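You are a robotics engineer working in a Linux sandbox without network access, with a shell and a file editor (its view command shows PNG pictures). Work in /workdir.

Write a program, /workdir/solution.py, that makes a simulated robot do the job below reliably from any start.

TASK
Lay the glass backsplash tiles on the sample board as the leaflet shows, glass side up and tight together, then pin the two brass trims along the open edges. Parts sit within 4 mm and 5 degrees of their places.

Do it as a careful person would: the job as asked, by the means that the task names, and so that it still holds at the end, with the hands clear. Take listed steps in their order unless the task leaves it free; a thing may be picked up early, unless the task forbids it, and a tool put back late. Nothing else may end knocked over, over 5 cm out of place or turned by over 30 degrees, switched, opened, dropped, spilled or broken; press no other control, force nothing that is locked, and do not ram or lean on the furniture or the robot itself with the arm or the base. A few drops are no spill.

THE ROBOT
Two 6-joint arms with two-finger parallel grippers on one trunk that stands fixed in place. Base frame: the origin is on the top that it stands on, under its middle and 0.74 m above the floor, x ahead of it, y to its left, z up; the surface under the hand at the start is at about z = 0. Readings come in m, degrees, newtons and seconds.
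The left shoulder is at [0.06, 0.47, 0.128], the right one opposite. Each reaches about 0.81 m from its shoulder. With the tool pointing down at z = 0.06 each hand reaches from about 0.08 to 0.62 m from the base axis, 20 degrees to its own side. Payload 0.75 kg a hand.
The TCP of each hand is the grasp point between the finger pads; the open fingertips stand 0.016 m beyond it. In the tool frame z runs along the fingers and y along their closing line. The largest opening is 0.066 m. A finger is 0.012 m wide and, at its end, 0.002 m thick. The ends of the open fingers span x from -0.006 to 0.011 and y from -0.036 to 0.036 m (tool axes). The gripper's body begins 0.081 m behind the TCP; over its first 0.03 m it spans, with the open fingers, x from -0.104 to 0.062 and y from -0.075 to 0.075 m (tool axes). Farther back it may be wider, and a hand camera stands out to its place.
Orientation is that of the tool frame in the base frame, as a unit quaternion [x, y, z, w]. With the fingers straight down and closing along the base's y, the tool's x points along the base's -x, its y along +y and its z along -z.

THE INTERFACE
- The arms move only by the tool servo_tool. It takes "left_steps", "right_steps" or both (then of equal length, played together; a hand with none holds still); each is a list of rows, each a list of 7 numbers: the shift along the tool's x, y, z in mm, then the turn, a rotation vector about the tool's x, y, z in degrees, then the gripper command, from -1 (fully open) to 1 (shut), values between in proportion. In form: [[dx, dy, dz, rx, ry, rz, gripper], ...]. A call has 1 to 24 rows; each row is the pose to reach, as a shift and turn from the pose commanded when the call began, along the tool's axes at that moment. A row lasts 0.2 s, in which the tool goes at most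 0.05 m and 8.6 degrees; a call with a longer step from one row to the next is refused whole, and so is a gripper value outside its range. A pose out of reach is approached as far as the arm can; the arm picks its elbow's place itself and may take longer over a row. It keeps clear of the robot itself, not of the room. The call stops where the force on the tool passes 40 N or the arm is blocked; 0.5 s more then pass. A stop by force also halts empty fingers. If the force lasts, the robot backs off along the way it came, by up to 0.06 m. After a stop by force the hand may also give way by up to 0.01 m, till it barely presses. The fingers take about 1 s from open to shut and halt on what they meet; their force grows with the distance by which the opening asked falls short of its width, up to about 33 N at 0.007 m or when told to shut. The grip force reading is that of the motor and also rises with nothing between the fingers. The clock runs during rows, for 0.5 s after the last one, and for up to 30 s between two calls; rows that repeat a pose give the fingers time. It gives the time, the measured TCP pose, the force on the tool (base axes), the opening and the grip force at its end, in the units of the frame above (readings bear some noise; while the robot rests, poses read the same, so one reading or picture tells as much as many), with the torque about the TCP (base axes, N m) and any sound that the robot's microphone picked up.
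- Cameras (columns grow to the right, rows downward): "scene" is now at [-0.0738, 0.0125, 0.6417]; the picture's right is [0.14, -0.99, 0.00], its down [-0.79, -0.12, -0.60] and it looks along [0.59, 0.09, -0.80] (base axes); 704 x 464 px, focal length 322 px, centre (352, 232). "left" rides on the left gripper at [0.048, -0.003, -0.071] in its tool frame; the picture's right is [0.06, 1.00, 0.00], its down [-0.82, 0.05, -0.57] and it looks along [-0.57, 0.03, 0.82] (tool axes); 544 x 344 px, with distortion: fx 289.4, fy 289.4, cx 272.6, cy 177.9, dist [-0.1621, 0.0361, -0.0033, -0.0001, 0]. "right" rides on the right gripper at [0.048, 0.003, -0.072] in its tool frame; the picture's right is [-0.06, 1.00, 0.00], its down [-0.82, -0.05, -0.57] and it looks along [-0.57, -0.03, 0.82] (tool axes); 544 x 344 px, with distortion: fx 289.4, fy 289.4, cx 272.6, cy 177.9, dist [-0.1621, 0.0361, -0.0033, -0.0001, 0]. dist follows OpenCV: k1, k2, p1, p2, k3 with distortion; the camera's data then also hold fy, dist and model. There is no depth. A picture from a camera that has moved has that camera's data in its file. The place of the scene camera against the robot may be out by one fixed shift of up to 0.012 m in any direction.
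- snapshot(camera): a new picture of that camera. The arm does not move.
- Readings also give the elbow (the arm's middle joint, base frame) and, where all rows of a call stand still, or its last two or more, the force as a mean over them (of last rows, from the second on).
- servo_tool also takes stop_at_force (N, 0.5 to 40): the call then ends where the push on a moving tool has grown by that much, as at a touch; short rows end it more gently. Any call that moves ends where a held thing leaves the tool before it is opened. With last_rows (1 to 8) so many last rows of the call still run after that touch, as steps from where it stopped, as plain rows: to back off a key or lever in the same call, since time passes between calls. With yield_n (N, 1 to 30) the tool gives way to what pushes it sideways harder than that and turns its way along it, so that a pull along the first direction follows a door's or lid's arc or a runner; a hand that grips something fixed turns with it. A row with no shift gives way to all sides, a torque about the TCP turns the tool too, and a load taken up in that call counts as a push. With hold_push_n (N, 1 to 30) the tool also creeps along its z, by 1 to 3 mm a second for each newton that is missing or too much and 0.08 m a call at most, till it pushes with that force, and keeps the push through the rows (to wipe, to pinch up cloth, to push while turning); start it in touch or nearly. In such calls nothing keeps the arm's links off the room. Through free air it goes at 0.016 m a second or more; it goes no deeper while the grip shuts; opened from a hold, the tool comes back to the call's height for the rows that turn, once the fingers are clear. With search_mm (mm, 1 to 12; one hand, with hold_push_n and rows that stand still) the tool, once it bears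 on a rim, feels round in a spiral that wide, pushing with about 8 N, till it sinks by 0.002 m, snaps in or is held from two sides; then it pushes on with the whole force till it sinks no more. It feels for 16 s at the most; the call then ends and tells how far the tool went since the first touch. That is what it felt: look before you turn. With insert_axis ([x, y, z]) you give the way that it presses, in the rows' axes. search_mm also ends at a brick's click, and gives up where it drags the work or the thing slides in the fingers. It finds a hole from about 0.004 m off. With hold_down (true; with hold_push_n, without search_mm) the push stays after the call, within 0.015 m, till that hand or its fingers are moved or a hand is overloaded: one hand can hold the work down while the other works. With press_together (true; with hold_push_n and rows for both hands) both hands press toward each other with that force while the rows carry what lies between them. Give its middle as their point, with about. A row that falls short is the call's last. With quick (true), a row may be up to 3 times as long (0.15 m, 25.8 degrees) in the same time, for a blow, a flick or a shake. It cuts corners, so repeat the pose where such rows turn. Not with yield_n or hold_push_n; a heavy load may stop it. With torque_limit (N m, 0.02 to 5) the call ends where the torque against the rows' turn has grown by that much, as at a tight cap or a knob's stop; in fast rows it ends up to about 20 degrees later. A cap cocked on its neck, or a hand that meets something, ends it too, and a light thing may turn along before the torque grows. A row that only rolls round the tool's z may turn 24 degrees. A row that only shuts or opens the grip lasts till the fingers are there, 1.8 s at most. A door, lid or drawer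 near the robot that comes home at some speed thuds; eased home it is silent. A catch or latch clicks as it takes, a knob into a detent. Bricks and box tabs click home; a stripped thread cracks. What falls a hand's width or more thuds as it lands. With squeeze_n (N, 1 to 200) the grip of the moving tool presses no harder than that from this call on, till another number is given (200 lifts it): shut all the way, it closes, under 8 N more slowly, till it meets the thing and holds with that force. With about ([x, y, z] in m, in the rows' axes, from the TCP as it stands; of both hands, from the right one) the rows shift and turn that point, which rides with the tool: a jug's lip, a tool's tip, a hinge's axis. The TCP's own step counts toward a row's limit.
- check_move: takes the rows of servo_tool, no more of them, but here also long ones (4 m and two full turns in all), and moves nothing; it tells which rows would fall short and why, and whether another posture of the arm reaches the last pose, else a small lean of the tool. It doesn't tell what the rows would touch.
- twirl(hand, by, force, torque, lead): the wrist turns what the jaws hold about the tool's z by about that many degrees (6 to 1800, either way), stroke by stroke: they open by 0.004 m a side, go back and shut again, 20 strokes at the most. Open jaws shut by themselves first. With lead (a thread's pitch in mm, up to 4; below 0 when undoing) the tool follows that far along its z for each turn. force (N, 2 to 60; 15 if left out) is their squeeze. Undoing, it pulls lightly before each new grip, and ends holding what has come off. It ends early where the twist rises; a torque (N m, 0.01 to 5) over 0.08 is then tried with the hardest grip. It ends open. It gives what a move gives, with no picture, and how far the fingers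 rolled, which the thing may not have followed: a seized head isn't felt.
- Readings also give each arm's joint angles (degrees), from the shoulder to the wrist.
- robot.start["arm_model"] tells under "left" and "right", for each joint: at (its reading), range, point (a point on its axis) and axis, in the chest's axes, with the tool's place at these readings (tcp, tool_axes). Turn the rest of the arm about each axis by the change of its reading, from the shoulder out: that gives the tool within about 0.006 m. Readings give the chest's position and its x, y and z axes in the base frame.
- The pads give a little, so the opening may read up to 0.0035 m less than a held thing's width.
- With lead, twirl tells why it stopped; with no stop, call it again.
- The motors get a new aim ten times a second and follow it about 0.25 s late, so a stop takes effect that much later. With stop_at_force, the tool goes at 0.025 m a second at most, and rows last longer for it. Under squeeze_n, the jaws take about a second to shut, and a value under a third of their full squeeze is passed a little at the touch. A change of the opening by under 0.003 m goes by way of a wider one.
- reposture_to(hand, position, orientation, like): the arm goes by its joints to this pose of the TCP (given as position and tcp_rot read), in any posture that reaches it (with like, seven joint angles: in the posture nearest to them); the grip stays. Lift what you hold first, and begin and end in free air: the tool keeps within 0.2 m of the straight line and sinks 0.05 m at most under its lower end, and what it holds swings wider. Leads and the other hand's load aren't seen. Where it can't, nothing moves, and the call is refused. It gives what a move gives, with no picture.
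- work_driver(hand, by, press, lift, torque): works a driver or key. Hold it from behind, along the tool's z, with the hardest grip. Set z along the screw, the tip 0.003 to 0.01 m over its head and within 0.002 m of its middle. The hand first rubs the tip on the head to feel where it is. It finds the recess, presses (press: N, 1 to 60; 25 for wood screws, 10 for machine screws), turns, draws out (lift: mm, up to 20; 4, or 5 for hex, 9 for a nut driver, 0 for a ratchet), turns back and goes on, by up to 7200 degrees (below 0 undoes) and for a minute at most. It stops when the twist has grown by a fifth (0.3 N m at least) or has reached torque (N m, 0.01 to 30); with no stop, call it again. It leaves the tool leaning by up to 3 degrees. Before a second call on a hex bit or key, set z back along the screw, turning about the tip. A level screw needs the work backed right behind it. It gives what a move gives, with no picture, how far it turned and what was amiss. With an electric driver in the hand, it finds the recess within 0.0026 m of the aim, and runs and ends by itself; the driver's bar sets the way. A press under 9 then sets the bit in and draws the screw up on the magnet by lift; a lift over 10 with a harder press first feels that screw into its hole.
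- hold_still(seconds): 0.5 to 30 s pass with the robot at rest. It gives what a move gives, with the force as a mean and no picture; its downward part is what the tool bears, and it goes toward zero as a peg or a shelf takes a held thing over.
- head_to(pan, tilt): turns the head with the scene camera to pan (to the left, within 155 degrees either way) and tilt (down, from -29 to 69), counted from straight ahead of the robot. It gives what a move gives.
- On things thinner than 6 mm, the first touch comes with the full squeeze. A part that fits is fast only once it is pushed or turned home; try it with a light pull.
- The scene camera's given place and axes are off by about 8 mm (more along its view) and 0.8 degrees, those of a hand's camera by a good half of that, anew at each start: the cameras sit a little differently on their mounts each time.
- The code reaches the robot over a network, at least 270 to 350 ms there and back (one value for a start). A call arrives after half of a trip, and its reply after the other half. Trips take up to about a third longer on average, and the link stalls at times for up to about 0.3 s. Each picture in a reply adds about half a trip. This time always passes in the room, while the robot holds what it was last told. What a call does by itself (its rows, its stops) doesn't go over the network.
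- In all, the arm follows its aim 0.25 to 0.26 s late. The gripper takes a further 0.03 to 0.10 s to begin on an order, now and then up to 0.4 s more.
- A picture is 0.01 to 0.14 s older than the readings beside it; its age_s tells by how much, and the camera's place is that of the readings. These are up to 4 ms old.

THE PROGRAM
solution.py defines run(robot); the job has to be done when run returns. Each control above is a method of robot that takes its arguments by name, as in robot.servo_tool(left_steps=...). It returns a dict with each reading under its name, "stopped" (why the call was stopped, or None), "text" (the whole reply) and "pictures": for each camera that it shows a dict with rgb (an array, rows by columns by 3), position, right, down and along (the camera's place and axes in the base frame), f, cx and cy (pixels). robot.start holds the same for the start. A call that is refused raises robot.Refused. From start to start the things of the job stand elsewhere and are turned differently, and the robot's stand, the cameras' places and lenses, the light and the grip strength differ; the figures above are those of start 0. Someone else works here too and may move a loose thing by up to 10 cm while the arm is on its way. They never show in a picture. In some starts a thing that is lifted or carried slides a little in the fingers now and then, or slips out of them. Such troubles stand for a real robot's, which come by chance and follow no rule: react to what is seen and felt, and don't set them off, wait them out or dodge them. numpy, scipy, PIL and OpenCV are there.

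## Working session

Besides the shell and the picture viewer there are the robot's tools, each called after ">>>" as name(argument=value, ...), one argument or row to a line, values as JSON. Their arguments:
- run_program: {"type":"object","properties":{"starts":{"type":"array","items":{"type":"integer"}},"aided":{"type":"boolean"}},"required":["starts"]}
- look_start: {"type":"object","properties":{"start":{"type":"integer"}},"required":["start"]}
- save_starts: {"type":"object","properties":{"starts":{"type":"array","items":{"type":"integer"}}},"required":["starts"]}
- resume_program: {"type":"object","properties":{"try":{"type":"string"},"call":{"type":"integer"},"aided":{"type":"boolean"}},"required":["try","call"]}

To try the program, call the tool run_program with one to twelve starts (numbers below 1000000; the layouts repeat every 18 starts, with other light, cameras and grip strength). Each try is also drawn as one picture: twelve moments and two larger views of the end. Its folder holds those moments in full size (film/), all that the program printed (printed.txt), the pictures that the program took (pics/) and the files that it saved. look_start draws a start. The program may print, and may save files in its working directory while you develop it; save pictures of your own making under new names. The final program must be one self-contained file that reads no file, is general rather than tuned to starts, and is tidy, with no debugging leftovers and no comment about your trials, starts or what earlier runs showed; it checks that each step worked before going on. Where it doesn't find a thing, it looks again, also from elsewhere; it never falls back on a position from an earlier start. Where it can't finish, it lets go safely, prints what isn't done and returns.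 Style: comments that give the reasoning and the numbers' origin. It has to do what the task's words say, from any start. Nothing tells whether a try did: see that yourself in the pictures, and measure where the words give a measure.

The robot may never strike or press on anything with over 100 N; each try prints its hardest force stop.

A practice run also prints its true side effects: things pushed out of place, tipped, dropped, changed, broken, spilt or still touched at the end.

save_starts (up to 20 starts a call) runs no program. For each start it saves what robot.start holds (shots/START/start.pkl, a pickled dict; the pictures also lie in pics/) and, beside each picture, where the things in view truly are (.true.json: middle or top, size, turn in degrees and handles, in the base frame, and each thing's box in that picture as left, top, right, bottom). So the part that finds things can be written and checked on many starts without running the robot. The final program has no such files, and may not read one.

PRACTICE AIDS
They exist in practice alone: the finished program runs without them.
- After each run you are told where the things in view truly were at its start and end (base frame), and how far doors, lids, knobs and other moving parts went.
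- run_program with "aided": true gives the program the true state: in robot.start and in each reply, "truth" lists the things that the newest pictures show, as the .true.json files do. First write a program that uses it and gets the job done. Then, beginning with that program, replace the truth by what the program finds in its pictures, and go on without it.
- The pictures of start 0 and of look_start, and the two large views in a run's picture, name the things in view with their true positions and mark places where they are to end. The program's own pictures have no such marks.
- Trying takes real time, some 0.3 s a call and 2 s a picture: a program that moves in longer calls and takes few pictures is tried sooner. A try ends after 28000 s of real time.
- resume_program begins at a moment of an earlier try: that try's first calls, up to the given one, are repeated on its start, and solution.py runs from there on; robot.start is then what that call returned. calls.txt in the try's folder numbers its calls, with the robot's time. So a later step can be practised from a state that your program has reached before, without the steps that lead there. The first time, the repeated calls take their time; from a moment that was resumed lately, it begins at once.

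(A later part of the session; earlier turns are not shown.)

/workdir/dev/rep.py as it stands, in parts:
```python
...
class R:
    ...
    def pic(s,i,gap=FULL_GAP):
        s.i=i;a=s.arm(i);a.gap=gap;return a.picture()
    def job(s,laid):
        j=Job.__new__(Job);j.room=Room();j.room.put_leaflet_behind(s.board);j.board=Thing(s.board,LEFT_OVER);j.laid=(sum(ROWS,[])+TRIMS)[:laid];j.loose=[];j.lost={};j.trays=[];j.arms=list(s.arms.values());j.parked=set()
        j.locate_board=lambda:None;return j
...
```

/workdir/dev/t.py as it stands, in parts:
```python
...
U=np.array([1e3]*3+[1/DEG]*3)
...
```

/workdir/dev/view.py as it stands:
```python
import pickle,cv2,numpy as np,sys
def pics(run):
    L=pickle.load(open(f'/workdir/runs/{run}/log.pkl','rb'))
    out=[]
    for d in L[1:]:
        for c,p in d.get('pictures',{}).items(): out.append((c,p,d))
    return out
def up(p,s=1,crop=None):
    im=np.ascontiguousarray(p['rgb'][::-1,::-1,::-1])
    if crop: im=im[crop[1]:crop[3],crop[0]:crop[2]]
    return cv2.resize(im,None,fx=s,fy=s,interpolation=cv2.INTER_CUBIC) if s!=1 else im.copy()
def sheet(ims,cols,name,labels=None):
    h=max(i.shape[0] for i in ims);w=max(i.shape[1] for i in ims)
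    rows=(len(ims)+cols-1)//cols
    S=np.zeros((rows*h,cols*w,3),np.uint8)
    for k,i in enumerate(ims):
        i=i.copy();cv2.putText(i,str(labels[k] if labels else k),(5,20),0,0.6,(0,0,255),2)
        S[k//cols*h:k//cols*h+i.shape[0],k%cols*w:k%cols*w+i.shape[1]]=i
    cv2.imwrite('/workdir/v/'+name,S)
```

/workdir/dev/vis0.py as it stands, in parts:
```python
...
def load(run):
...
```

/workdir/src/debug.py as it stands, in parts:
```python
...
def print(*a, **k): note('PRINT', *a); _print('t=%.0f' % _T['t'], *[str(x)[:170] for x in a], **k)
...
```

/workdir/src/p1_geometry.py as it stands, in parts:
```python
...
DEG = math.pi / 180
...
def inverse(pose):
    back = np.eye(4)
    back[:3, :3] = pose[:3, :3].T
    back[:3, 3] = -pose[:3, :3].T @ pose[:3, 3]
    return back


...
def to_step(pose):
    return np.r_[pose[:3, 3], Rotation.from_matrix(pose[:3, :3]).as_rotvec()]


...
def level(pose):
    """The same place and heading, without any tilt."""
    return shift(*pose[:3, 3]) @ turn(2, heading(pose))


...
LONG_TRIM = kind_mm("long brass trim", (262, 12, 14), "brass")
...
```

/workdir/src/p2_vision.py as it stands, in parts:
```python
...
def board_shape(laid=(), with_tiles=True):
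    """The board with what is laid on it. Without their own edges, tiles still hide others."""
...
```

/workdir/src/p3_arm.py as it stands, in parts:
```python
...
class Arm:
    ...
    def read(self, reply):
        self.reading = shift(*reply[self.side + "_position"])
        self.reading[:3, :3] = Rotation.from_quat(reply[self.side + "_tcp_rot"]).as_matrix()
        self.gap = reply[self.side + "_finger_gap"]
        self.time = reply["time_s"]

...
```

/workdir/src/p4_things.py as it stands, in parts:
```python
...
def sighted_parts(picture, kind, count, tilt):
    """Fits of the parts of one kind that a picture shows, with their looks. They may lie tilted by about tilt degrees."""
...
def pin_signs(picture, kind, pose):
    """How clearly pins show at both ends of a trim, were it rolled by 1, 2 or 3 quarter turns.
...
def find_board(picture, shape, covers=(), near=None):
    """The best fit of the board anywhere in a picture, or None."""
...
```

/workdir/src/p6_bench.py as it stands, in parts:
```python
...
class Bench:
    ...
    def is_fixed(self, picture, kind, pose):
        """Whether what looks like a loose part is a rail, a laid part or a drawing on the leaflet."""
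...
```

```bash
cd /workdir; export OMP_NUM_THREADS=1; cat > dev/t123.py <<'E'
exec(open('/workdir/dev/rep.py').read())
r=R('039_start123');j=r.job(12)
print('board',to_step(r.board)*U)
def inb(b,p):
    q=inverse(b)@p;return '%s roll/pitch %s'%(to_step(level(q))[[0,1,2,5]]*U[[0,1,2,5]],np.round([math.atan2(q[2,1],q[2,2])/DEG,math.asin(q[2,0])/DEG],1))
b=r.board
for i in [i for i in r.ids if 560<=i<=765]:
    p=r.pic(i)
    f=find_board(p,board_shape(j.laid),near=b)
    if f: b=f.pose
    s=[(ft,se) for ft,se in sighted_parts(p,LONG_TRIM,5,9) if not j.is_fixed(p,LONG_TRIM,ft.pose)]
    print(i,'hand',np.round((inverse(b)@p.hand)[:3,3]*1e3),'board',f and round(f.support,2),np.round(b[2,3]*1e3,1),[(inb(b,ft.pose),round(ft.support,2),np.round(pin_signs(p,LONG_TRIM,ft.pose))) for ft,se in s][:2])
E
timeout 500 python3 dev/t123.py
```

```text
mount True
mount True
left 7 [-0.38  0.35 -0.51  0.92 -0.62  1.92]
right 5 [ 0.18  0.31 -0.11 -1.14 -0.12 -2.99]
board [373.52 104.72  20.     0.     0.    89.73]
563 hand [ 38.   5. 162.] board 0.83 19.9 [('[-23.58  17.11  13.02  -0.63] roll/pitch [-7.3 -2.1]', 0.9, array([0., 0., 0.], dtype=float32)), ('[-45.51  17.32   7.61  -0.7 ] roll/pitch [-6.7  5.1]', 0.85, array([ 6.,  1., 18.], dtype=float32))]
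565 hand [ 46. -63. 142.] board 0.88 18.6 [('[-88.58  25.98   3.03  -0.26] roll/pitch [ 2.6 -2.8]', 0.86, array([15.,  0., 15.], dtype=float32))]
568 hand [-83.  32. 113.] board 0.8 20.2 [('[-22.82  17.56  14.39  -0.92] roll/pitch [15.   0.3]', 0.96, array([45.,  0.,  2.], dtype=float32)), ('[-11.92  17.5    7.34  -0.89] roll/pitch [18.2  0.2]', 0.91, array([34.,  1.,  2.], dtype=float32))]
571 hand [-83.  95. 126.] board 0.82 20.5 []
573 hand [-22.  42. 130.] board 0.88 20.0 [('[-55.49  11.78   6.73  -1.8 ] roll/pitch [-4.9 -4.4]', 0.84, array([1., 1., 3.], dtype=float32))]
576 hand [-18.  15. 148.] board 0.84 20.4 [('[ 2.5  18.36  6.16 -0.65] roll/pitch [19.5 -4.2]', 0.87, array([25.,  0.,  2.], dtype=float32))]
578 hand [-21.  16.  70.] board 0.92 19.9 []
580 hand [-10.  19.  74.] board 0.9 19.9 [('[-26.41  17.34  18.32  -0.79] roll/pitch [7.9 0.9]', 0.96, array([0., 0., 0.], dtype=float32)), ('[-54.13  17.3    7.67  -0.46] roll/pitch [12.5  4.7]', 0.91, array([0., 0., 0.], dtype=float32))]
582 hand [-6. 15. 48.] board None 19.9 [('[-20.31  17.32  16.5   -0.69] roll/pitch [11.5 -1.8]', 0.91, array([0., 0., 0.], dtype=float32)), ('[-59.7   17.82  16.65  -0.72] roll/pitch [12.8 -2.9]', 0.85, array([0., 0., 0.], dtype=float32))]
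590 hand [ 39.   0. 151.] board 0.85 19.6 [('[-24.34  17.29  13.58  -0.65] roll/pitch [-6.4 -1.5]', 0.83, array([0., 0., 0.], dtype=float32)), ('[-64.6   18.52  14.03  -1.14] roll/pitch [-14.8  14.2]', 0.85, array([7., 1., 8.], dtype=float32))]
592 hand [ 30.  20. 140.] board 0.87 20.2 [('[-23.7   17.06   8.3   -1.05] roll/pitch [11.  -4.5]', 0.92, array([0., 0., 0.], dtype=float32)), ('[-60.82  17.38   8.1   -0.8 ] roll/pitch [11.  -2.8]', 0.86, array([1., 2., 2.], dtype=float32))]
594 hand [-20.  40. 115.] board 0.88 20.2 [('[-51.02   9.7    2.33  -1.95] roll/pitch [-5.4 -4.6]', 0.82, array([0., 0., 8.], dtype=float32)), ('[-60.78   9.37   1.19  -1.2 ] roll/pitch [-4.5 -2.6]', 0.81, array([4., 0., 2.], dtype=float32))]
597 hand [-30.  18. 125.] board 0.88 20.6 [('[-3.74 18.17  8.39 -0.97] roll/pitch [19.4 -0.3]', 0.86, array([22.,  1.,  4.], dtype=float32)), ('[-23.84  18.04  11.84  -1.18] roll/pitch [16.2  4.2]', 0.82, array([7., 0., 4.], dtype=float32))]
599 hand [-24.  23. 134.] board 0.83 20.3 [('[-10.68  18.39   1.61  -0.88] roll/pitch [19.9 -0.9]', 0.89, array([21.,  0.,  3.], dtype=float32)), ('[-23.15  17.7   15.44  -1.01] roll/pitch [15.   2.5]', 0.88, array([29.,  0.,  2.], dtype=float32))]
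603 hand [-19.  48. 142.] board 0.86 20.1 [('[-58.87   9.85   2.02  -2.18] roll/pitch [-5.  -5.3]', 0.82, array([3., 0., 0.], dtype=float32))]
605 hand [-22.  19.  59.] board 0.87 19.6 [('[-49.54  19.21  10.72  -0.93] roll/pitch [-9.2 -0.7]', 0.9, array([0., 0., 0.], dtype=float32)), ('[-20.81  18.41  13.33  -0.41] roll/pitch [-5.5 -3.2]', 0.95, array([0., 0., 0.], dtype=float32))]
607 hand [-21.  19.  38.] board None 19.6 [('[-57.45  19.97  12.21   0.06] roll/pitch [-4.2 -5. ]', 0.89, array([0., 0., 0.], dtype=float32)), ('[-78.67  20.18  13.01  -0.05] roll/pitch [-5.  -4.5]', 0.82, array([0., 0., 0.], dtype=float32))]
613 hand [ 40.   2. 151.] board 0.76 19.7 [('[-22.55  24.75  15.75   2.6 ] roll/pitch [-4.7 -1. ]', 0.99, array([0., 0., 0.], dtype=float32)), ('[-58.25  24.     7.46   1.62] roll/pitch [-5.6  9.7]', 0.9, array([36.,  0.,  2.], dtype=float32))]
615 hand [ 15.  17. 140.] board 0.79 20.3 [('[-14.96  24.66  16.96   2.75] roll/pitch [-8.6 -4.3]', 0.99, array([0., 0., 0.], dtype=float32)), ('[-29.08  24.32  10.38   2.6 ] roll/pitch [-11.6  -0.7]', 0.99, array([0., 0., 0.], dtype=float32))]
617 hand [-15.  46. 112.] board 0.79 20.1 [('[-54.6   16.71   6.73   2.27] roll/pitch [-3.9 -2.6]', 0.84, array([7., 0., 5.], dtype=float32))]
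619 hand [-29.  21.  50.] board 0.84 20.3 []
621 hand [-31.  24.  73.] board 0.87 20.2 [('[-51.1   22.69   8.62   2.85] roll/pitch [14.7  4.5]', 0.92, array([0., 0., 0.], dtype=float32))]
623 hand [-31.  24.  46.] board None 20.2 [('[-39.17  24.59  33.83   2.35] roll/pitch [-0.1 -3.8]', 0.82, array([0., 0., 0.], dtype=float32))]
629 hand [ 34.  21. 151.] board 0.84 20.0 [('[-20.05  24.42  16.98   2.45] roll/pitch [ 6.4 -1.4]', 0.96, array([0., 0., 0.], dtype=float32)), ('[-55.07  22.74  12.19   3.07] roll/pitch [ 5.2 11.2]', 0.81, array([21.,  0.,  5.], dtype=float32))]
631 hand [ -1.  41. 140.] board 0.84 20.2 [('[-24.93  23.06  13.22   2.61] roll/pitch [ 0.2 -0.8]', 0.92, array([0., 0., 0.], dtype=float32)), ('[-43.05  21.53  10.09   3.71] roll/pitch [2.2 6.6]', 0.95, array([0., 0., 5.], dtype=float32))]
633 hand [-43.  43. 113.] board 0.79 20.0 [('[-59.02  17.36   8.66   2.4 ] roll/pitch [-4.  -2.4]', 0.82, array([4., 1., 5.], dtype=float32)), ('[-70.36  12.56  -3.45   2.86] roll/pitch [ 0.5 -0.9]', 0.82, array([6., 1., 5.], dtype=float32))]
636 hand [-25.  31. 124.] board 0.74 20.3 [('[-23.58  24.83  17.84   2.27] roll/pitch [15.7  1.1]', 0.98, array([30.,  0.,  2.], dtype=float32))]
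639 hand [-24.  31. 134.] board 0.75 20.3 [('[-19.63  24.97  18.04   2.47] roll/pitch [15.5 -1.6]', 0.97, array([31.,  0.,  4.], dtype=float32))]
642 hand [-26.  41. 143.] board 0.77 20.0 [('[-23.18  20.42   9.3    2.16] roll/pitch [-0.8 -2.8]', 0.95, array([11.,  1.,  9.], dtype=float32)), ('[-53.79  18.82   9.54   3.  ] roll/pitch [-1.  -0.2]', 0.85, array([4., 5., 9.], dtype=float32))]
644 hand [-19.  24.  57.] board 0.82 20.4 [('[-26.3   23.99  16.17   2.46] roll/pitch [12.3  0.1]', 0.96, array([0., 0., 0.], dtype=float32)), ('[-69.75  22.15  16.38   2.46] roll/pitch [12.3 -1.6]', 0.83, array([0., 0., 0.], dtype=float32))]
646 hand [-4. 27. 68.] board 0.83 20.3 [('[-25.72  24.26  18.5    2.48] roll/pitch [9.5 0.9]', 0.95, array([0., 0., 0.], dtype=float32))]
648 hand [ 4. 27. 77.] board 0.8 20.2 []
650 hand [ 5. 28. 51.] board None 20.2 [('[-2.68 25.34 15.17  2.42] roll/pitch [12.2 -1.3]', 0.92, array([0., 0., 0.], dtype=float32))]
656 hand [ 40.   1. 152.] board 0.76 19.9 [('[-18.96  25.    15.42   2.73] roll/pitch [-4.9 -2.8]', 1.0, array([0., 0., 0.], dtype=float32)), ('[-58.21  24.26   8.57   2.77] roll/pitch [-8.4 -3.8]', 0.88, array([7., 0., 3.], dtype=float32))]
658 hand [ 39.  27. 141.] board 0.83 20.2 []
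660 hand [-43.  30. 113.] board 0.72 20.3 [('[-54.4   23.04  19.45   2.32] roll/pitch [-9.7  0.5]', 0.83, array([0., 0., 8.], dtype=float32))]
663 hand [-26.  35. 125.] board 0.81 20.1 [('[-23.69  22.55  16.56   3.26] roll/pitch [-3.1  1. ]', 0.97, array([36.,  0.,  5.], dtype=float32)), ('[-55.08  20.01  13.74   2.71] roll/pitch [-1.9 -1.1]', 0.84, array([2., 4., 2.], dtype=float32))]
665 hand [-23.  24.  65.] board 0.78 20.2 [('[-29.95  19.65   9.72   3.1 ] roll/pitch [-2.8  0.4]', 0.92, array([35.,  0.,  1.], dtype=float32)), ('[-52.99  18.39   9.52   3.24] roll/pitch [-3.   0.8]', 0.87, array([4., 0., 3.], dtype=float32))]
670 hand [ -0.  38. 148.] board 0.82 20.0 []
672 hand [-23.  75. 139.] board 0.81 20.1 [('[ 1.34 43.51 13.57 -1.  ] roll/pitch [ 7.1 -5.8]', 0.88, array([11.,  1.,  5.], dtype=float32)), ('[-0.96 43.11 12.52 -0.34] roll/pitch [ 8.9 -4. ]', 0.86, array([11.,  1.,  7.], dtype=float32))]
674 hand [  1.  68. 115.] board 0.81 20.2 [('[-5.82 40.88  6.11 -1.3 ] roll/pitch [12.4 -6.7]', 0.86, array([6., 4., 6.], dtype=float32)), ('[-99.99  32.12  -7.95   3.06] roll/pitch [-1.8  4.8]', 0.81, array([ 0., 13.,  0.], dtype=float32))]
678 hand [-14.  30. 125.] board None 20.2 [('[-27.39  48.64   5.34   1.62] roll/pitch [ 5.6 -4.1]', 0.9, array([14.,  0.,  4.], dtype=float32)), ('[12.79 53.38 -9.83  1.6 ] roll/pitch [ 0.8 -4.3]', 0.9, array([6., 0., 8.], dtype=float32))]
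680 hand [-21.  19. 135.] board None 20.2 [('[-23.81  44.36  18.02   0.07] roll/pitch [9.7 0.3]', 0.96, array([61.,  0., 28.], dtype=float32)), ('[-25.47  44.35  18.12  -0.33] roll/pitch [9.8 1.5]', 0.98, array([61.,  0., 27.], dtype=float32))]
683 hand [-26.  94. 144.] board 0.85 20.1 []
685 hand [-17.  51.  67.] board 0.87 20.2 [('[-15.73  44.94  23.     0.77] roll/pitch [ 7.3 -0.6]', 0.97, array([0., 0., 0.], dtype=float32))]
687 hand [-15.  44.  46.] board 0.72 20.1 [('[-32.54  44.17  15.3    0.72] roll/pitch [-16.    0.3]', 0.97, array([0., 0., 0.], dtype=float32)), ('[-84.22  43.43  20.31   0.76] roll/pitch [-13.   -1.1]', 0.86, array([2., 4., 0.], dtype=float32))]
693 hand [ 38.   2. 150.] board 0.79 19.7 [('[-23.59  45.81  13.33   1.05] roll/pitch [-2.1 -2.5]', 1.0, array([0., 0., 0.], dtype=float32)), ('[-57.71  46.49   8.2    1.17] roll/pitch [-4.9 -3.4]', 0.93, array([2., 0., 6.], dtype=float32))]
695 hand [ 20.  46. 140.] board 0.88 20.4 []
697 hand [  0.  16. 137.] board 0.77 20.1 [('[ 6.24 51.39  0.77  0.79] roll/pitch [ 5.1 -1.5]', 0.94, array([5., 1., 4.], dtype=float32)), ('[-11.81  51.1    1.34   0.75] roll/pitch [ 5.1 -1.3]', 0.99, array([0., 0., 0.], dtype=float32))]
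699 hand [-13.  25. 115.] board None 20.1 [('[-22.23  45.9   18.41   0.41] roll/pitch [10.6 -0.6]', 0.98, array([57.,  0., 24.], dtype=float32)), ('[-44.44  45.14  20.8   -0.14] roll/pitch [12.   0.8]', 0.9, array([5., 0., 2.], dtype=float32))]
702 hand [-24.  91. 124.] board 0.85 20.0 []
704 hand [-20.  67. 134.] board 0.83 20.1 [('[-1.37 40.74  4.95 -1.51] roll/pitch [11.4 -8.2]', 0.87, array([11.,  1.,  8.], dtype=float32))]
707 hand [-24.  51. 145.] board 0.81 20.5 [('[-23.79  44.08  18.84   0.47] roll/pitch [-10.2   1.2]', 0.9, array([27.,  0., 28.], dtype=float32)), ('[-29.78  44.15  20.07   0.37] roll/pitch [-11.3   6.2]', 0.95, array([22.,  0., 28.], dtype=float32))]
709 hand [-25.  46.  59.] board 0.87 20.3 []
711 hand [-27.  45.  78.] board 0.88 20.6 []
713 hand [-25.  46.  52.] board None 20.6 []
719 hand [ 41.   1. 150.] board 0.79 19.8 [('[-25.95  46.2   11.54   1.02] roll/pitch [-2.8 -2.3]', 0.99, array([0., 0., 0.], dtype=float32)), ('[-69.79  46.03  10.47   1.71] roll/pitch [-5.3 -6. ]', 0.84, array([ 5.,  0., 40.], dtype=float32))]
721 hand [  9.  47. 140.] board 0.89 20.9 [('[-17.49  44.67  18.32   0.56] roll/pitch [11.5 -3. ]', 0.98, array([0., 0., 0.], dtype=float32)), ('[-35.84  44.43  12.21   0.57] roll/pitch [12.8  2.8]', 0.98, array([0., 0., 0.], dtype=float32))]
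723 hand [-18.  63. 113.] board 0.81 20.2 [('[ 3.92 43.26 12.68 -1.16] roll/pitch [ 8.  -6.5]', 0.89, array([5., 1., 2.], dtype=float32))]
726 hand [-20.  21. 124.] board None 20.2 [('[-19.31  44.4   18.05   1.46] roll/pitch [12.2 -3.2]', 0.96, array([49.,  0., 21.], dtype=float32)), ('[-23.58  44.17  18.06   0.36] roll/pitch [11.  -0.1]', 0.99, array([53.,  0., 24.], dtype=float32))]
728 hand [-21.  18. 135.] board None 20.2 [('[-24.68  44.07  18.13  -0.14] roll/pitch [9.6 0.9]', 0.98, array([64.,  0., 30.], dtype=float32)), ('[-25.17  43.99  18.23  -0.19] roll/pitch [9.6 1.3]', 0.98, array([60.,  0., 29.], dtype=float32))]
731 hand [-22.  77. 145.] board 0.82 20.2 [('[ 4.51 43.13 12.8  -1.66] roll/pitch [ 5.2 -7.5]', 0.84, array([ 7.,  0., 12.], dtype=float32)), ('[-44.71  37.98   4.15   4.75] roll/pitch [-3.8  9.3]', 0.88, array([25.,  1., 17.], dtype=float32))]
733 hand [-20.  48.  66.] board 0.78 19.9 [('[-99.4   36.46   3.71   2.04] roll/pitch [-2.5  2. ]', 0.88, array([0., 0., 0.], dtype=float32)), ('[-78.1   43.95  19.47   0.63] roll/pitch [ 9.1 -1.5]', 0.87, array([0., 0., 0.], dtype=float32))]
738 hand [  1.  37. 147.] board 0.77 19.9 [('[-57.7   43.38  13.19   1.04] roll/pitch [5.4 2.5]', 0.86, array([4., 0., 2.], dtype=float32)), ('[-4.19 43.68 11.55  0.62] roll/pitch [6.5 0.1]', 0.93, array([26.,  0., 15.], dtype=float32))]
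740 hand [ -3.  79. 139.] board 0.78 20.2 []
742 hand [ 25.  64. 140.] board 0.85 20.4 [('[-15.58  44.5   17.22   0.51] roll/pitch [ 1.3 -0.2]', 0.99, array([0., 0., 2.], dtype=float32)), ('[-29.39  42.87   9.67   1.07] roll/pitch [4.  2.6]', 0.99, array([19.,  0.,  4.], dtype=float32))]
744 hand [-30.  67. 114.] board 0.79 20.2 [('[ 3.26 43.39 11.89 -0.9 ] roll/pitch [ 9.8 -4.5]', 0.88, array([22.,  3., 12.], dtype=float32)), ('[ 9.3  43.49 11.87 -1.94] roll/pitch [ 8.  -7.5]', 0.9, array([ 5.,  2., 11.], dtype=float32))]
747 hand [-14.  25. 125.] board None 20.2 [('[-24.37  50.37   1.59   0.43] roll/pitch [ 4.2 -1.7]', 0.95, array([3., 0., 6.], dtype=float32)), ('[-73.43  49.94   3.65   0.51] roll/pitch [ 5.2 -2. ]', 0.8, array([2., 0., 3.], dtype=float32))]
752 hand [-39.  45.  42.] board 0.84 19.4 [('[-13.83  46.07  24.78   0.22] roll/pitch [ 5.4 -2.2]', 0.93, array([0., 0., 0.], dtype=float32)), ('[ 6.14 45.82 20.45  0.2 ] roll/pitch [ 9.3 -2.6]', 0.92, array([0., 0., 0.], dtype=float32))]
754 hand [-39.  43.  60.] board 0.88 19.1 [('[-14.37  45.5   20.58   0.24] roll/pitch [13.1 -3. ]', 0.93, array([0., 0., 0.], dtype=float32)), ('[17.44 45.52 15.82  0.25] roll/pitch [16.3 -3. ]', 0.92, array([0., 0., 0.], dtype=float32))]
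756 hand [-38.  44.  28.] board None 19.1 [('[-23.41  45.79  26.13   0.33] roll/pitch [-0.1 -1.4]', 0.86, array([0., 0., 0.], dtype=float32)), ('[-4.7  46.32 24.37  0.33] roll/pitch [ 7.1 -1.4]', 0.88, array([0., 0., 0.], dtype=float32))]
761 hand [-152.   31.  243.] board None 19.1 []
763 hand [-88.   7. 245.] board None 19.1 []
765 hand [-113.   24.  234.] board None 19.1 []
```

```bash
cd /workdir; cat src/debug.py; grep -n -A6 "def holding" src/p3_arm.py; grep -l "trim" runs/*/printed.txt | wc -l; grep -c -E "Trouble.*trim" runs/0[2-3]*/printed.txt | grep -v ":0"; sed -n 1,60p src/p5_plan.py
```

```text
# ---- development hooks (not in the final program) ----
import pickle as _pk, time as _tm, traceback as _tb, os as _os, glob as _gl
LOG = dict(pics=[], fits=[], calls=[], notes=[], saves=[])
_U = np.array([1e3] * 3 + [1 / DEG] * 3)
np.set_printoptions(precision=1, suppress=True, linewidth=200)
_T = dict(t=0.0, n=0)
_FN = _tb.extract_stack()[-1].filename
def _where():
    return '>'.join(f.name for f in _tb.extract_stack()[:-2] if f.name[0] not in '_<' and f.name not in ('run', 'work', 'insist', 'call') and f.filename == _FN)
MAX_CALLS, MAX_CPU = 1500, 1000
class _Spy:
    def __init__(s, r): s._r = r; s.start = r.start; s.Refused = r.Refused
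    def __getattr__(s, name):
        f = getattr(s._r, name)
        def call(**k):
            _T['own'] = _T.get('own', 0) + 1
            if _T['own'] > MAX_CALLS or _tm.process_time() > MAX_CPU: raise RuntimeError('watchdog')
            r = f(**k); _T['n'] += 1
            _T['t'] = r.get('time_s', _T['t'])
            if r.get('truth'): _T['truth'] = r['truth']
            LOG['calls'].append(dict(n=_T['n'], name=name, args=k, where=_where(), reply={a: b for a, b in r.items() if a not in ('pictures', 'truth')}))
            if r.get('stopped'): note('[stopped: %s]' % r['stopped'][:160])
            return r
        return call
_pic0 = Arm.picture
def _pic(self):
    p = _pic0(self); p.index = len(LOG['pics'])
    d = dict(p.data); d['rgb'] = cv2.imencode('.png', d['rgb'])[1]
    j = _T.get('job')
    LOG['pics'].append(dict(data=d, mount=self.mount, hand=p.hand, gap=p.gap, side=self.side, n=_T['n'], t=_T['t'], where=_where(), offsets=self.offsets.copy(), cast=self.cast, truth=_T.get('truth'),
        laid=len(j.laid) if j else 0, board=j and j.board and j.board.pose, hold=self.load and self.load.hold))
    return p
Arm.picture = _pic
_fit0 = fit_shape
def fit_shape(picture, shape, guess, covariance, covers=()):
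    f = _fit0(picture, shape, guess, covariance, covers)
    try: px = Outline(picture, shape, f.pose, covers).pixels.astype(np.float16)
    except Exception: px = np.zeros((0, 2))
    LOG['fits'].append(dict(pic=getattr(picture, 'index', -1), where=_where(), guess=guess, prior=covariance, fit=tuple(f), px=px, camera=picture.camera,
        boxes=[tuple(b) for b in shape.boxes], plain=[tuple(b) for b in shape.plain], edges=[tuple(e) for e in shape.fixed_edges], covers=[(tuple(b), p) for b, p in covers]))
    return f
def note(*a):
    LOG['notes'].append('%d t=%.0f p%d ' % (_T['n'], _T['t'], len(LOG['pics']) - 1) + ' '.join(str(x) for x in a))
_print = print
def print(*a, **k): note('PRINT', *a); _print('t=%.0f' % _T['t'], *[str(x)[:170] for x in a], **k)
def _wrap(cls, name, after):
    f = getattr(cls, name, None)
    if f is None: return
    def _w(self, *a, **k):
        r = f(self, *a, **k)
        try: x = after(self, r, *a, **k)
        except Exception as e: x = ('hook failed', e)
        if x is not None: note(name, *x)
        return r
    _w.__name__ = name; setattr(cls, name, _w)
def _stock(j): return [' | '.join('%s%s %s' % (p.kind.name[:11], '' if p.rank[0] else '?', np.round(p.pose[:3, 3] * 1e3).astype(int)) for p in j.loose)]
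def _plain(j):
    return dict(arms=[dict(offsets=a.offsets, mount=a.mount, cast=a.cast, command=a.command, command_known=a.command_known, opening=a.opening,
                           load=a.load and dict(kind=a.load.kind.name, hold=a.load.hold, width=a.load.width)) for a in j.arms], leaflet=j.room.leaflet, wall=j.room.left_wall, parked=set(j.parked),
                board=dict(j.board.__dict__), laid=[i for i, s in enumerate(sum(ROWS, []) + TRIMS) if any(s is o for o in j.laid)],
                loose=[{**p.__dict__, 'kind': p.kind.name, 'votes': dict(p.votes)} for p in j.loose], n=_T['n'], t=_T['t'])
def _save(j, tag):
    LOG['saves'].append({**_plain(j), 'tag': tag}); return ['SAVE', tag]
def _restore(j, s):
    K = {k.name: k for k in TILE_KINDS + TRIM_KINDS}
    for a, d in zip(j.arms, s['arms']):
        a.__dict__.update(d)
        if d['load']:
            a.load = Load.__new__(Load); a.load.__dict__.update(d['load']); a.load.kind = K[d['load']['kind']]
            a.load.part = Part(a.load.kind, a.hand @ a.load.hold, LEFT_OVER); a.load.taken_at = a.hand; a.load.part.votes = {a.load.kind.colour: 1.0}
    j.room.leaflet, j.parked = s['leaflet'], set(s['parked']); j.room.left_wall = s.get('wall', 0.63); j.board = Thing(None, None); j.board.__dict__.update(s['board'])
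    j.laid = [(sum(ROWS, []) + TRIMS)[i] for i in s['laid']]
    for d in s['loose']:
        p = Part(K[d['kind']], d['pose'], d['covariance']); p.__dict__.update({**d, 'kind': p.kind}); j.loose.append(p)
    _T['n'], _T['t'] = s['n'], s['t']
_wrap(Job, 'calibrate', lambda j, r: [np.r_[j.arms[0].offsets, j.arms[1].offsets] / DEG, to_step(j.board.pose) * _U])
_wrap(Job, 'survey', lambda j, r: ['wall %.3f' % j.room.left_wall] + _stock(j))
def _astray(j, kind, place):
    A = [p for p in j.loose if p.astray and p.kind == kind]; T = [t for q in LOG['pics'][-4:] for t in q['truth'] or [] if t['name'] == kind.name]
    out = [kind.name, np.round(place * 1e3), '->']
    for p in A:
        t = min(T, key=lambda t: math.dist(t['centre'], p.pose[:3, 3]), default=None)
        out += [np.round(p.pose[:3, 3] * 1e3), 'tilt %.0f' % (math.acos(np.clip(p.pose[2, 2], -1, 1)) / DEG), '' if p.rank[0] else '?', t and 'TRUE %s tilt %s' % (np.round(np.array(t['centre']) * 1e3), t['tilt'])]
    return out
_wrap(Job, 'look_for', lambda j, r, *a: _astray(j, *a))
_wrap(Job, 'locate_board', lambda j, r: [to_step(j.board.pose) * _U])
_wrap(Job, 'follow_board', lambda j, r, *a: None if r else ['FAILED'])
_wrap(Load, 'follow', lambda l, r, *a: None if r else ['in hand FAILED'])
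_wrap(Job, 'pick', lambda j, r, a, p, g: [r, a.side, p.kind.name, np.round(p.pose[:3, 3] * 1e3), 'lean %.0f gap %.1f' % (math.atan2(g[0, 2], -g[2, 2]) / DEG, a.gap * 1e3)])
_wrap(Job, 'lower', lambda j, r, a, p: [to_step(inverse(p) @ inverse(j.board.pose) @ a.hand @ a.load.hold) * _U])
_wrap(Job, 'set_down', lambda j, r, a, p: [to_step(p) * _U])
_wrap(Job, 'push', lambda j, r, s, d, g: [s.kind.name, d, g * 1e3])
_wrap(Job, 'slide_in', lambda j, r, s: [s.kind.name] if r else None)
_wrap(Job, 'inspect', lambda j, r, s, *a: [s.kind.name, None if r is None else r * _U])
_wrap(Job, 'examine', lambda j, r, g: [g.kind.name[:5], np.round(g.pose[:3, 3] * 1e3), '->', *['%s %s up %.0f' % (p.kind.name[:5], to_step(level(p.pose)) * _U, p.pose[2, 2]) for p in j.loose if p.kind in TRIM_KINDS and p.examined]])
_se0 = Job.seat_errors
def _se(j, s):
    for e in _se0(j, s):
        note('seat_error', s.kind.name[:5], '%.1f' % (e * 1e3), _truth(j, s)); yield e
Job.seat_errors = _se
_wrap(Job, 'drag', lambda j, r, a, p, h, o: [a.side, p.kind.name, np.round(p.pose[:3, 3] * 1e3), 'by', np.round(o * 1e3)])
_wrap(Job, 'find_tumbled', lambda j, r, k, *a: [k.name, r and (np.round(r.pose[:3, 3] * 1e3), 'tilt %.0f' % (math.acos(np.clip(r.pose[2, 2], -1, 1)) / DEG))])
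_wrap(Job, 'press', lambda j, r, s: [])
_wrap(Job, 'turn_over', lambda j, r, s: _save(j, 'turned'))
_signs0 = pin_signs
def pin_signs(*a):
    r = _signs0(*a); note('pin signs', r); return r
_plan0 = plan_handover
def plan_handover(*a):
    h = _plan0(*a)
    if h.giver: note('handover %.1f' % h.cost, h.giver.side, np.arcsin([h.first[0, 2], h.second[0, 2]]) / DEG, h.meeting[:3, 3] * 1e3, h.giver.solve(h.meeting @ h.first) / DEG, h.taker.solve(h.meeting @ h.second) / DEG)
    return h
_wrap(Job, 'insist', lambda j, r, step, *a: _save(j, step.__name__ + ' ' + (getattr(a[0], 'kind', a[0]).name if a else '')))
_init0 = Job.__init__
def _init(self, robot):
    _init0(self, robot); _T['job'] = self
    if robot.start.get('time_s', 0) > 5:
        # resumed: take the state that an earlier try saved at this very moment
        for f in sorted(_gl.glob('/workdir/runs/*/saves.pkl'), reverse=True):
            for s in _pk.load(open(f, 'rb'))[::-1]:
                if abs(s['t'] - robot.start['time_s']) < 0.04 * s['t'] + 5 and np.allclose(s['at'], robot.start['left_position'] + robot.start['right_position'], atol=0.0025):
                    _restore(self, s); self.calibrate = self.survey = lambda: None; _print('restored', f, s['tag']); return
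        raise RuntimeError('no saved state at %s' % robot.start['time_s'])
Job.__init__ = _init
_save0 = _save
def _save(j, tag):
    r = _save0(j, tag); c = [c['reply'] for c in LOG['calls'] if 'left_position' in c['reply']]
    if c: LOG['saves'][-1]['at'] = list(c[-1]['left_position']) + list(c[-1]['right_position'])
    else: LOG['saves'].pop()
    return r
_run = run
def run(robot):
    try: _run(_Spy(robot))
    except Exception: _print(_tb.format_exc()[-1200:])
    finally:
        _print('calls', _T['n'], 'pics', len(LOG['pics']), 'sim s', _T['t'], 'cpu', round(_tm.process_time()))
        _pk.dump(LOG, open('log.pkl', 'wb')); _pk.dump(LOG['saves'], open('saves.pkl', 'wb')); open('notes.txt', 'w').write('\n'.join(LOG['notes']) + '\n')
_play0 = Arm.play
def _play(self, rows, **o):
    before = self.joints - self.offsets; r = _play0(self, rows, **o)
    q = [backward(self.side, p @ TCP_TO_HAND) for p, _ in rows]
    LOG.setdefault('plays', []).append(dict(n=_T['n'], side=self.side, where=_where(), before=before, rows=q, after=self.joints - self.offsets, stopped=r, load=bool(self.load), command=self.command, reading=self.reading))
    return r
_play.__name__ = '_play'; Arm.play = _play
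def _truth(j, slot):
    T = {t['name']: t for t in _T.get('truth', [])}
    t, b = T.get(slot.kind.name), T.get('sample board')
    if not t or not b: return ''
    B = shift(*b['centre'][:2], BOARD_TOP) @ turn(2, b['yaw'] * DEG)
    r = inverse(B @ slot.place) @ shift(*t['centre']) @ turn(2, t['yaw'] * DEG)
    return 'TRUE %s z%.0f y%.0f t%s B%s' % (r[:2, 3] * 1e3, t['centre'][2] * 1e3 - 23, (heading(r) / DEG + 90) % 180 - 90, t['tilt'], [round(v * 1e3) for v in b['centre'][:2]])
145:    def holding(self):
146-        """The pads give, so the gap reads up to 3.5 mm less than what they hold."""
147-        return self.load is not None and -5 * MM < self.gap - self.load.width < 2.5 * MM
148-
149-    def _tool(self, joints):
150-        return forward(self.side, joints - self.offsets) @ inverse(TCP_TO_HAND)
151-
34
runs/022_start11/printed.txt:1
runs/024_start39/printed.txt:6
runs/025_start10/printed.txt:2
runs/025_start4/printed.txt:2
runs/031_start0/printed.txt:2
runs/031_start13/printed.txt:1
runs/031_start5/printed.txt:2
runs/031_start8/printed.txt:1
runs/032_start106/printed.txt:1
runs/032_start109/printed.txt:1
runs/035_start22/printed.txt:1
runs/035_start3/printed.txt:1
runs/035_start7/printed.txt:1
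runs/039_start117/printed.txt:1
runs/039_start123/printed.txt:6
# ---------------------------------------------------------------------------
# Choosing arm, grip and way
# ---------------------------------------------------------------------------

HOVER = 42 * MM
LOWEST_HOVER = 68 * MM  # a carried trim's pins then clear a trim on its cradles by 14 mm
# Leaning the hand lengthens the reach. Beyond these its cameras come near the parts.
LEANS = np.array([0, 8, -8, 16, -16, 23, -23, 30]) * DEG
# The fingertips go this far under a part's top, so that a trim's pins are well
# in before a finger meets the tiles; but they stay a little over a tile's underside.
GRIP_DEPTH, UNDER_FINGERS = 8.5 * MM, 1.7 * MM
# Two hands on one part grip this far to either side of its middle, which leaves 12 mm between their fingers.
SHARED_GRIP = 15 * MM
# How much wider than a part the fingers open to take it, and what less room costs.
FINGER_PLAYS = [16 * MM, 8 * MM]
CRAMPED = dict(zip(FINGER_PLAYS + [0.0], (0, 2, 20)))

Grip = namedtuple("Grip", "side lean along")
# A way to do something: what it costs, the arm, its poses there, and whatever else the planner needs.
Way = namedtuple("Way", "cost arm hands detail")


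def above(hand):
    return shift(z=max(HOVER, LOWEST_HOVER - hand[2, 3])) @ hand


def grip_pose(kind, lean, along=0.0):
    """The hand in a part's frame: it grips across the width and faces along x."""
    depth = min(GRIP_DEPTH, kind.size[2] - UNDER_FINGERS)
    height = kind.size[2] / 2 - depth + TIP_HALF_WIDTH * abs(math.sin(lean))
    return shift(along, 0, height) @ turn(1, -lean) @ POINTING_DOWN


class Room:
    """What stands up from the table and has to be kept clear of."""

    # The camera mast and the arms' feet: x, y, radius, height.
    POSTS = [(0, 0, 0.06, 0.7), (0.06, 0.47, 0.085, 0.16), (0.06, -0.47, 0.085, 0.16)]
    HAND = np.r_[box_corners(HAND_BODY), [(0, -0.036, 0), (0, 0.036, 0)]]
    # The robot won't bring a low hand too near the mast or its own foot. By check_move, the
    # limit lies up to 0.19 and 0.23 m from their axes, depending on how the hand is turned.
    MAST_REACH, FOOT_REACH = 0.205, 0.25
    # Room to spare toward them, for the hand's error, and what it costs to have no more than that.
    MARGINS, CROWDED = np.array([0, 5, 10, 16]) * MM, [9, 4, 1.2, 0]
    CLEAR_HEIGHT = 55 * MM  # of a carried part, over whatever lies on the table

    def __init__(self):
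        self.leaflet = np.array([0.4, 0.05])
        self.left_wall = 0.59  # it can't be nearer than the left arm's foot allows
        self.snags, self.drags = [], []
        self.draws = np.random.default_rng(0)  # one series for all plans, so that a second try differs from the first

    def put_leaflet_behind(self, board):
        """The leaflet's stand begins 45 mm or more beyond the board, and about in line with it."""
        self.leaflet = np.array([apply(board, box_corners(SLAB))[:, 0].max() + 0.04, board[1, 3]])

    def find_left_wall(self, picture):
        """The wall lies at least as far out as the table's wood is seen to go."""
        ys = np.arange(self.left_wall, 0.85, 5 * MM)
        points = np.array([[(x, y, 0) for x in np.arange(0.15, 0.7, 10 * MM)] for y in ys])
```

```bash
cd /workdir; grep -n -A45 "^def fit_shape" src/p2_vision.py; grep -n -A22 "^def part_shape" src/p2_vision.py; grep -n -A14 "^def bevelled" src/p2_vision.py; cat dev/x_drop.py; cat build.sh
```

```text
269:def fit_shape(picture, shape, guess, covariance, covers=()):
270-    """Fits a shape near a guess, whose covariance is given in the shape's own axes.
271-
272-    covers are (box, pose) pairs that may stand in front of it. The fit's support
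273-    is the share of the outline that lies on fitting edges, seen its length in px.
274-    """
275-    pose, prior = guess, np.linalg.inv(covariance)
276-    outline = Outline(picture, shape, pose, covers)
277-    for stage in range(6):
278-        if len(outline.points) < 8:
279-            return Fit(guess, covariance, 0.0, 0.0)
280-        if stage < 2:
281-            step = likeliest_step(outline, covariance if stage == 0 else covariance / 6)
282-        else:
283-            strength, offsets = outline.strengths(4)
284-            best = (strength * np.exp(-0.5 * (offsets / 1.5) ** 2)).argmax(1)
285-            strength, miss = (values[np.arange(len(best)), best] for values in (strength, offsets))
286-            # The errors along one edge go together: it counts as four points at most.
287-            weights = strength / (1 + (miss / 0.7) ** 2) ** 2 / EDGE_NOISE ** 2
288-            weights *= np.minimum(1, 4 / np.bincount(outline.which)[outline.which])
289-            information = prior + outline.slopes.T @ (outline.slopes * weights[:, None])
290-            step = np.linalg.solve(information, outline.slopes.T @ (weights * miss) - prior @ to_step(inverse(guess) @ pose))
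291-        pose = pose @ to_pose(step)
292-        if stage < 5:
293-            outline = Outline(picture, shape, pose, covers)
294-    lengths = np.minimum(outline.spacing, 8)
295-    # From close up, the rounding of an edge spans more than a pixel.
296-    allowed = np.maximum(1, 0.5 * MM * np.linalg.norm(outline.slopes[:, :3], axis=1))
297-    support = np.sum(lengths * ramp(strength, 0.08, 0.35) * ramp(np.abs(miss) / allowed, 1.8, 1.0)) / lengths.sum()
298-    return Fit(pose, np.linalg.inv(information), float(support), float(lengths.sum()))
299-
300-
301-def finger_shape(gap):
302-    edges = []
303-    for sign in (1, -1):
304-        inner = on_finger(np.array([0, 6, -18]) * MM, gap, sign)
305-        edges += [straight_edge(*on_finger(ends, gap, sign), inner, None, -1) for ends in FINGER_EDGES]
306-    return Shape([], edges)
307-
308-
309-def bevelled(box):
310-    """A box as its outline shows it if its edges are rounded off."""
311-    return Box(box.low + 0.35 * MM, box.high - 0.35 * MM, box.colour)
312-
313-
314-def glass(box):
336:def part_shape(kind):
337-    return TileShape(kind) if kind in TILE_KINDS else Shape([bevelled(part_box(kind))])
338-
339-
340-def board_shape(laid=(), with_tiles=True):
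341-    """The board with what is laid on it. Without their own edges, tiles still hide others."""
342-    tiles = [slot_box(slot) for slot in laid if slot.kind in TILE_KINDS]
343-    bars = RAILS + [slot_box(slot) for slot in laid if slot.kind in TRIM_KINDS]
344-    tops = [SLAB] + [glass(box) for box in tiles if with_tiles]
345-    edges = [edge for box in tops for edge in box_edges(box, np.zeros(3), top_only=True)]
346-    return Shape(map(bevelled, bars), edges + hole_edges(), [Box(box.low, box.high - (0, 0, MM), None) for box in tiles])
347-
348-
349-def laid_shape(slot, others):
350-    """A laid part, less what its neighbours hide of it."""
351-    corners = [apply(inverse(slot.place), box_corners(box)) for box in RAILS + [slot_box(other) for other in others]]
352-    return Shape(part_shape(slot.kind).boxes, plain=[Box(each.min(0), each.max(0) - (0, 0, MM), None) for each in corners])
353-
354-
355-Looks = namedtuple("Looks", "shades whole runs_on")
356-
357-
358-def looks(picture, kind, pose):
309:def bevelled(box):
310-    """A box as its outline shows it if its edges are rounded off."""
311-    return Box(box.low + 0.35 * MM, box.high - 0.35 * MM, box.colour)
312-
313-
314-def glass(box):
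315-    """A tile's glass stands 1.7 mm back from the rim of a backing 3 mm thick."""
316-    return Box(box.low + np.array([1.7, 1.7, 3]) * MM, box.high - np.array([1.7, 1.7, 0]) * MM, box.colour)
317-
318-
319-class TileShape(Shape):
320-    """A tile. Its whitish backing makes a part of the outline only from the side or from behind."""
321-
322-    def __init__(self, kind):
323-        body = part_box(kind)
# stress test: drops parts on the way, to see how they land and whether the job recovers
MAX_CALLS, MAX_CPU = 1400, 900
_D = dict(rng=None, done=set(), p=0.85, force=False, n=0)
_play1 = Arm.play
def _dplay(self, rows, **o):
    j = _T['job']; w = _where() + '>' + _tb.extract_stack()[-2].name
    if _D['rng'] is None: _D['rng'] = np.random.default_rng(int(abs(self.robot.start['left_position'][0]) * 1e5 + abs(self.robot.start['right_position'][1]) * 1e4))
    rng = _D['rng']
    if self.load and self.holding and '>go' in w and 'put_aside' not in w and 'turn_over' not in w and len(rows) > 7 and (_D['force'] or len(j.laid) not in _D['done']):
        _D['done'].add(len(j.laid))
        if _D['force'] or rng.random() < _D['p']:
            k = int(rng.integers(1, len(rows) - 3)); wide = min(self.load.width + 0.016, FULL_GAP)
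            _play1(self, rows[:k] + [(p, wide) for p, _ in rows[k:k + 3]] + [(rows[k + 2][0], wide)] * 2, **o)
            self.command, self.command_known = self.reading, False
            _D['n'] += 1; note('DROP', self.load.kind.name, 'row %d of %d' % (k, len(rows)), np.round(self.hand[:3, 3] * 1e3))
            LOG.setdefault('drops', []).append(dict(kind=self.load.kind.name, pic=len(LOG['pics']), hand=self.hand, laid=len(j.laid)))
            return 'stopped: the held thing left the tool (test)'
    return _play1(self, rows, **o)
_dplay.__name__ = '_play'; Arm.play = _dplay
_search0 = Bench.search
def _search(self, enough, rounds=SEARCH_POINTS): return _search0(self, enough, rounds[:1])
Bench.search = _search
_print1 = print
def print(*a, **k):
    if '(test)' not in str(a[0]): _print1(*a, **k)
    if 'was found' in str(a[0]):
        _D['nf'] = _D.get('nf', 0) + 1
        if _D['nf'] >= 2: raise OutOfTime('test: not found')
_work0 = Job.work
def _work(self):
    try: return _work0(self)
    except (Trouble, OutOfTime) as t: _print1('FAILED after %d drops, %d laid: %s' % (_D['n'], len(self.laid), t))
    _D['force'] = True; _D['nf'] = -99
    for slot in [s for s in self.open_slots()][1:]:
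        parts = [p for p in self.stock(slot.kind) if not p.astray]
        if not parts: continue
        try:
            self.empty_hands(); part = parts[0]
            G = grips(self.room, self.arms, part.kind, part.pose, obstacles=self.obstacles(part))
            if not G: continue
            g = min(G, key=lambda g: G[g][0]); arm, part.pose = self.arm(g.side), G[g][1]
            if not self.pick(arm, part, grip_pose(part.kind, g.lean, g.along)): continue
            goal = arm.hand.copy(); goal[:2, 3] += 0.85 * (apply(self.board.pose, slot.place[:3, 3]) - goal[:3, 3])[:2]
            try: self.go(arm, goal)
            except Trouble: pass
            for m in self.empty_hands(): self.look_for(*m)
        except Trouble as t: note('phase 2 trouble', t)
Job.work = _work
#!/bin/bash
# build.sh [extra files...]: concatenates the parts into solution.py
cd /workdir; cat src/p?_*.py "$@" > solution.py; python3 -m py_compile solution.py && wc -l solution.py
```

```bash
cd /workdir; export OMP_NUM_THREADS=1; nproc; cat > dev/tside.py <<'E'
exec(open('/workdir/dev/t.py').read())
from multiprocessing import Pool
def one(f):
    try: L=pickle.load(open(f,'rb'))
    except Exception as e: return []
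    out=[];run=f.split('/')[-2];seen=set()
    for ft in L['fits']:
        if ft['where'].endswith('examine>trace_bar') and ft['pic'] not in seen:
            seen.add(ft['pic']);p=L['pics'][ft['pic']]
            T=[t for t in p['truth'] or [] if 'brass trim' in t['name']]
            t=min(T,key=lambda t:math.dist(t['centre'],ft['guess'][:3,3]),default=None)
            out.append(dict(run=run,i=ft['pic'],p={k:v for k,v in p.items() if k!='truth'},guess=ft['guess'],T=T))
    return out
fs=sorted(f for r in ('022','024','025','031','032','035','036','037','038') for f in glob.glob('/workdir/runs/%s_*/log.pkl'%r))
with Pool(4) as P: D=sum(P.map(one,fs),[])
pickle.dump(D,open('/workdir/v/trimset.pkl','wb'));print(len(fs),len(D))
from collections import Counter
print(Counter((d['run'],tuple((t['name'][:4],round(t['tilt']/10)*10) for t in d['T'] if t['tilt']>8)) for d in D if any(t['tilt']>8 for t in d['T'])))
E
timeout 400 python3 dev/tside.py; grep -h "pick True.*trim" runs/03[12]*/notes.txt runs/035*/notes.txt | awk '{print $NF}' | sort -n | uniq -c | tr '\n' ';'
```

```text
1
53 137
Counter({('035_start22', (('shor', 90), ('long', 90))): 9, ('035_start8', (('shor', 90),)): 9, ('035_start22', (('long', 90),)): 5, ('035_start3', (('shor', 80), ('long', 180))): 5, ('035_start16', (('long', 90),)): 4, ('024_start9', (('long', 180),)): 3, ('035_start3', (('long', 180),)): 3, ('035_start1', (('shor', 180),)): 2, ('035_start13', (('long', 50),)): 2, ('035_start10', (('shor', 90),)): 1, ('035_start13', (('shor', 90),)): 1, ('035_start16', (('shor', 90),)): 1, ('035_start5', (('shor', 90),)): 1, ('035_start5', (('long', 90),)): 1, ('035_start6', (('shor', 90),)): 1, ('035_start7', (('long', 90),)): 1})
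      2 10.8;      3 10.9;      3 11.0;      8 11.1;     17 11.2;     21 11.3;     18 11.4;     11 11.5;      2 11.6;      1 11.7;      5 13.2;      3 13.3;      6 13.4;      5 13.5;      1 13.6;
```

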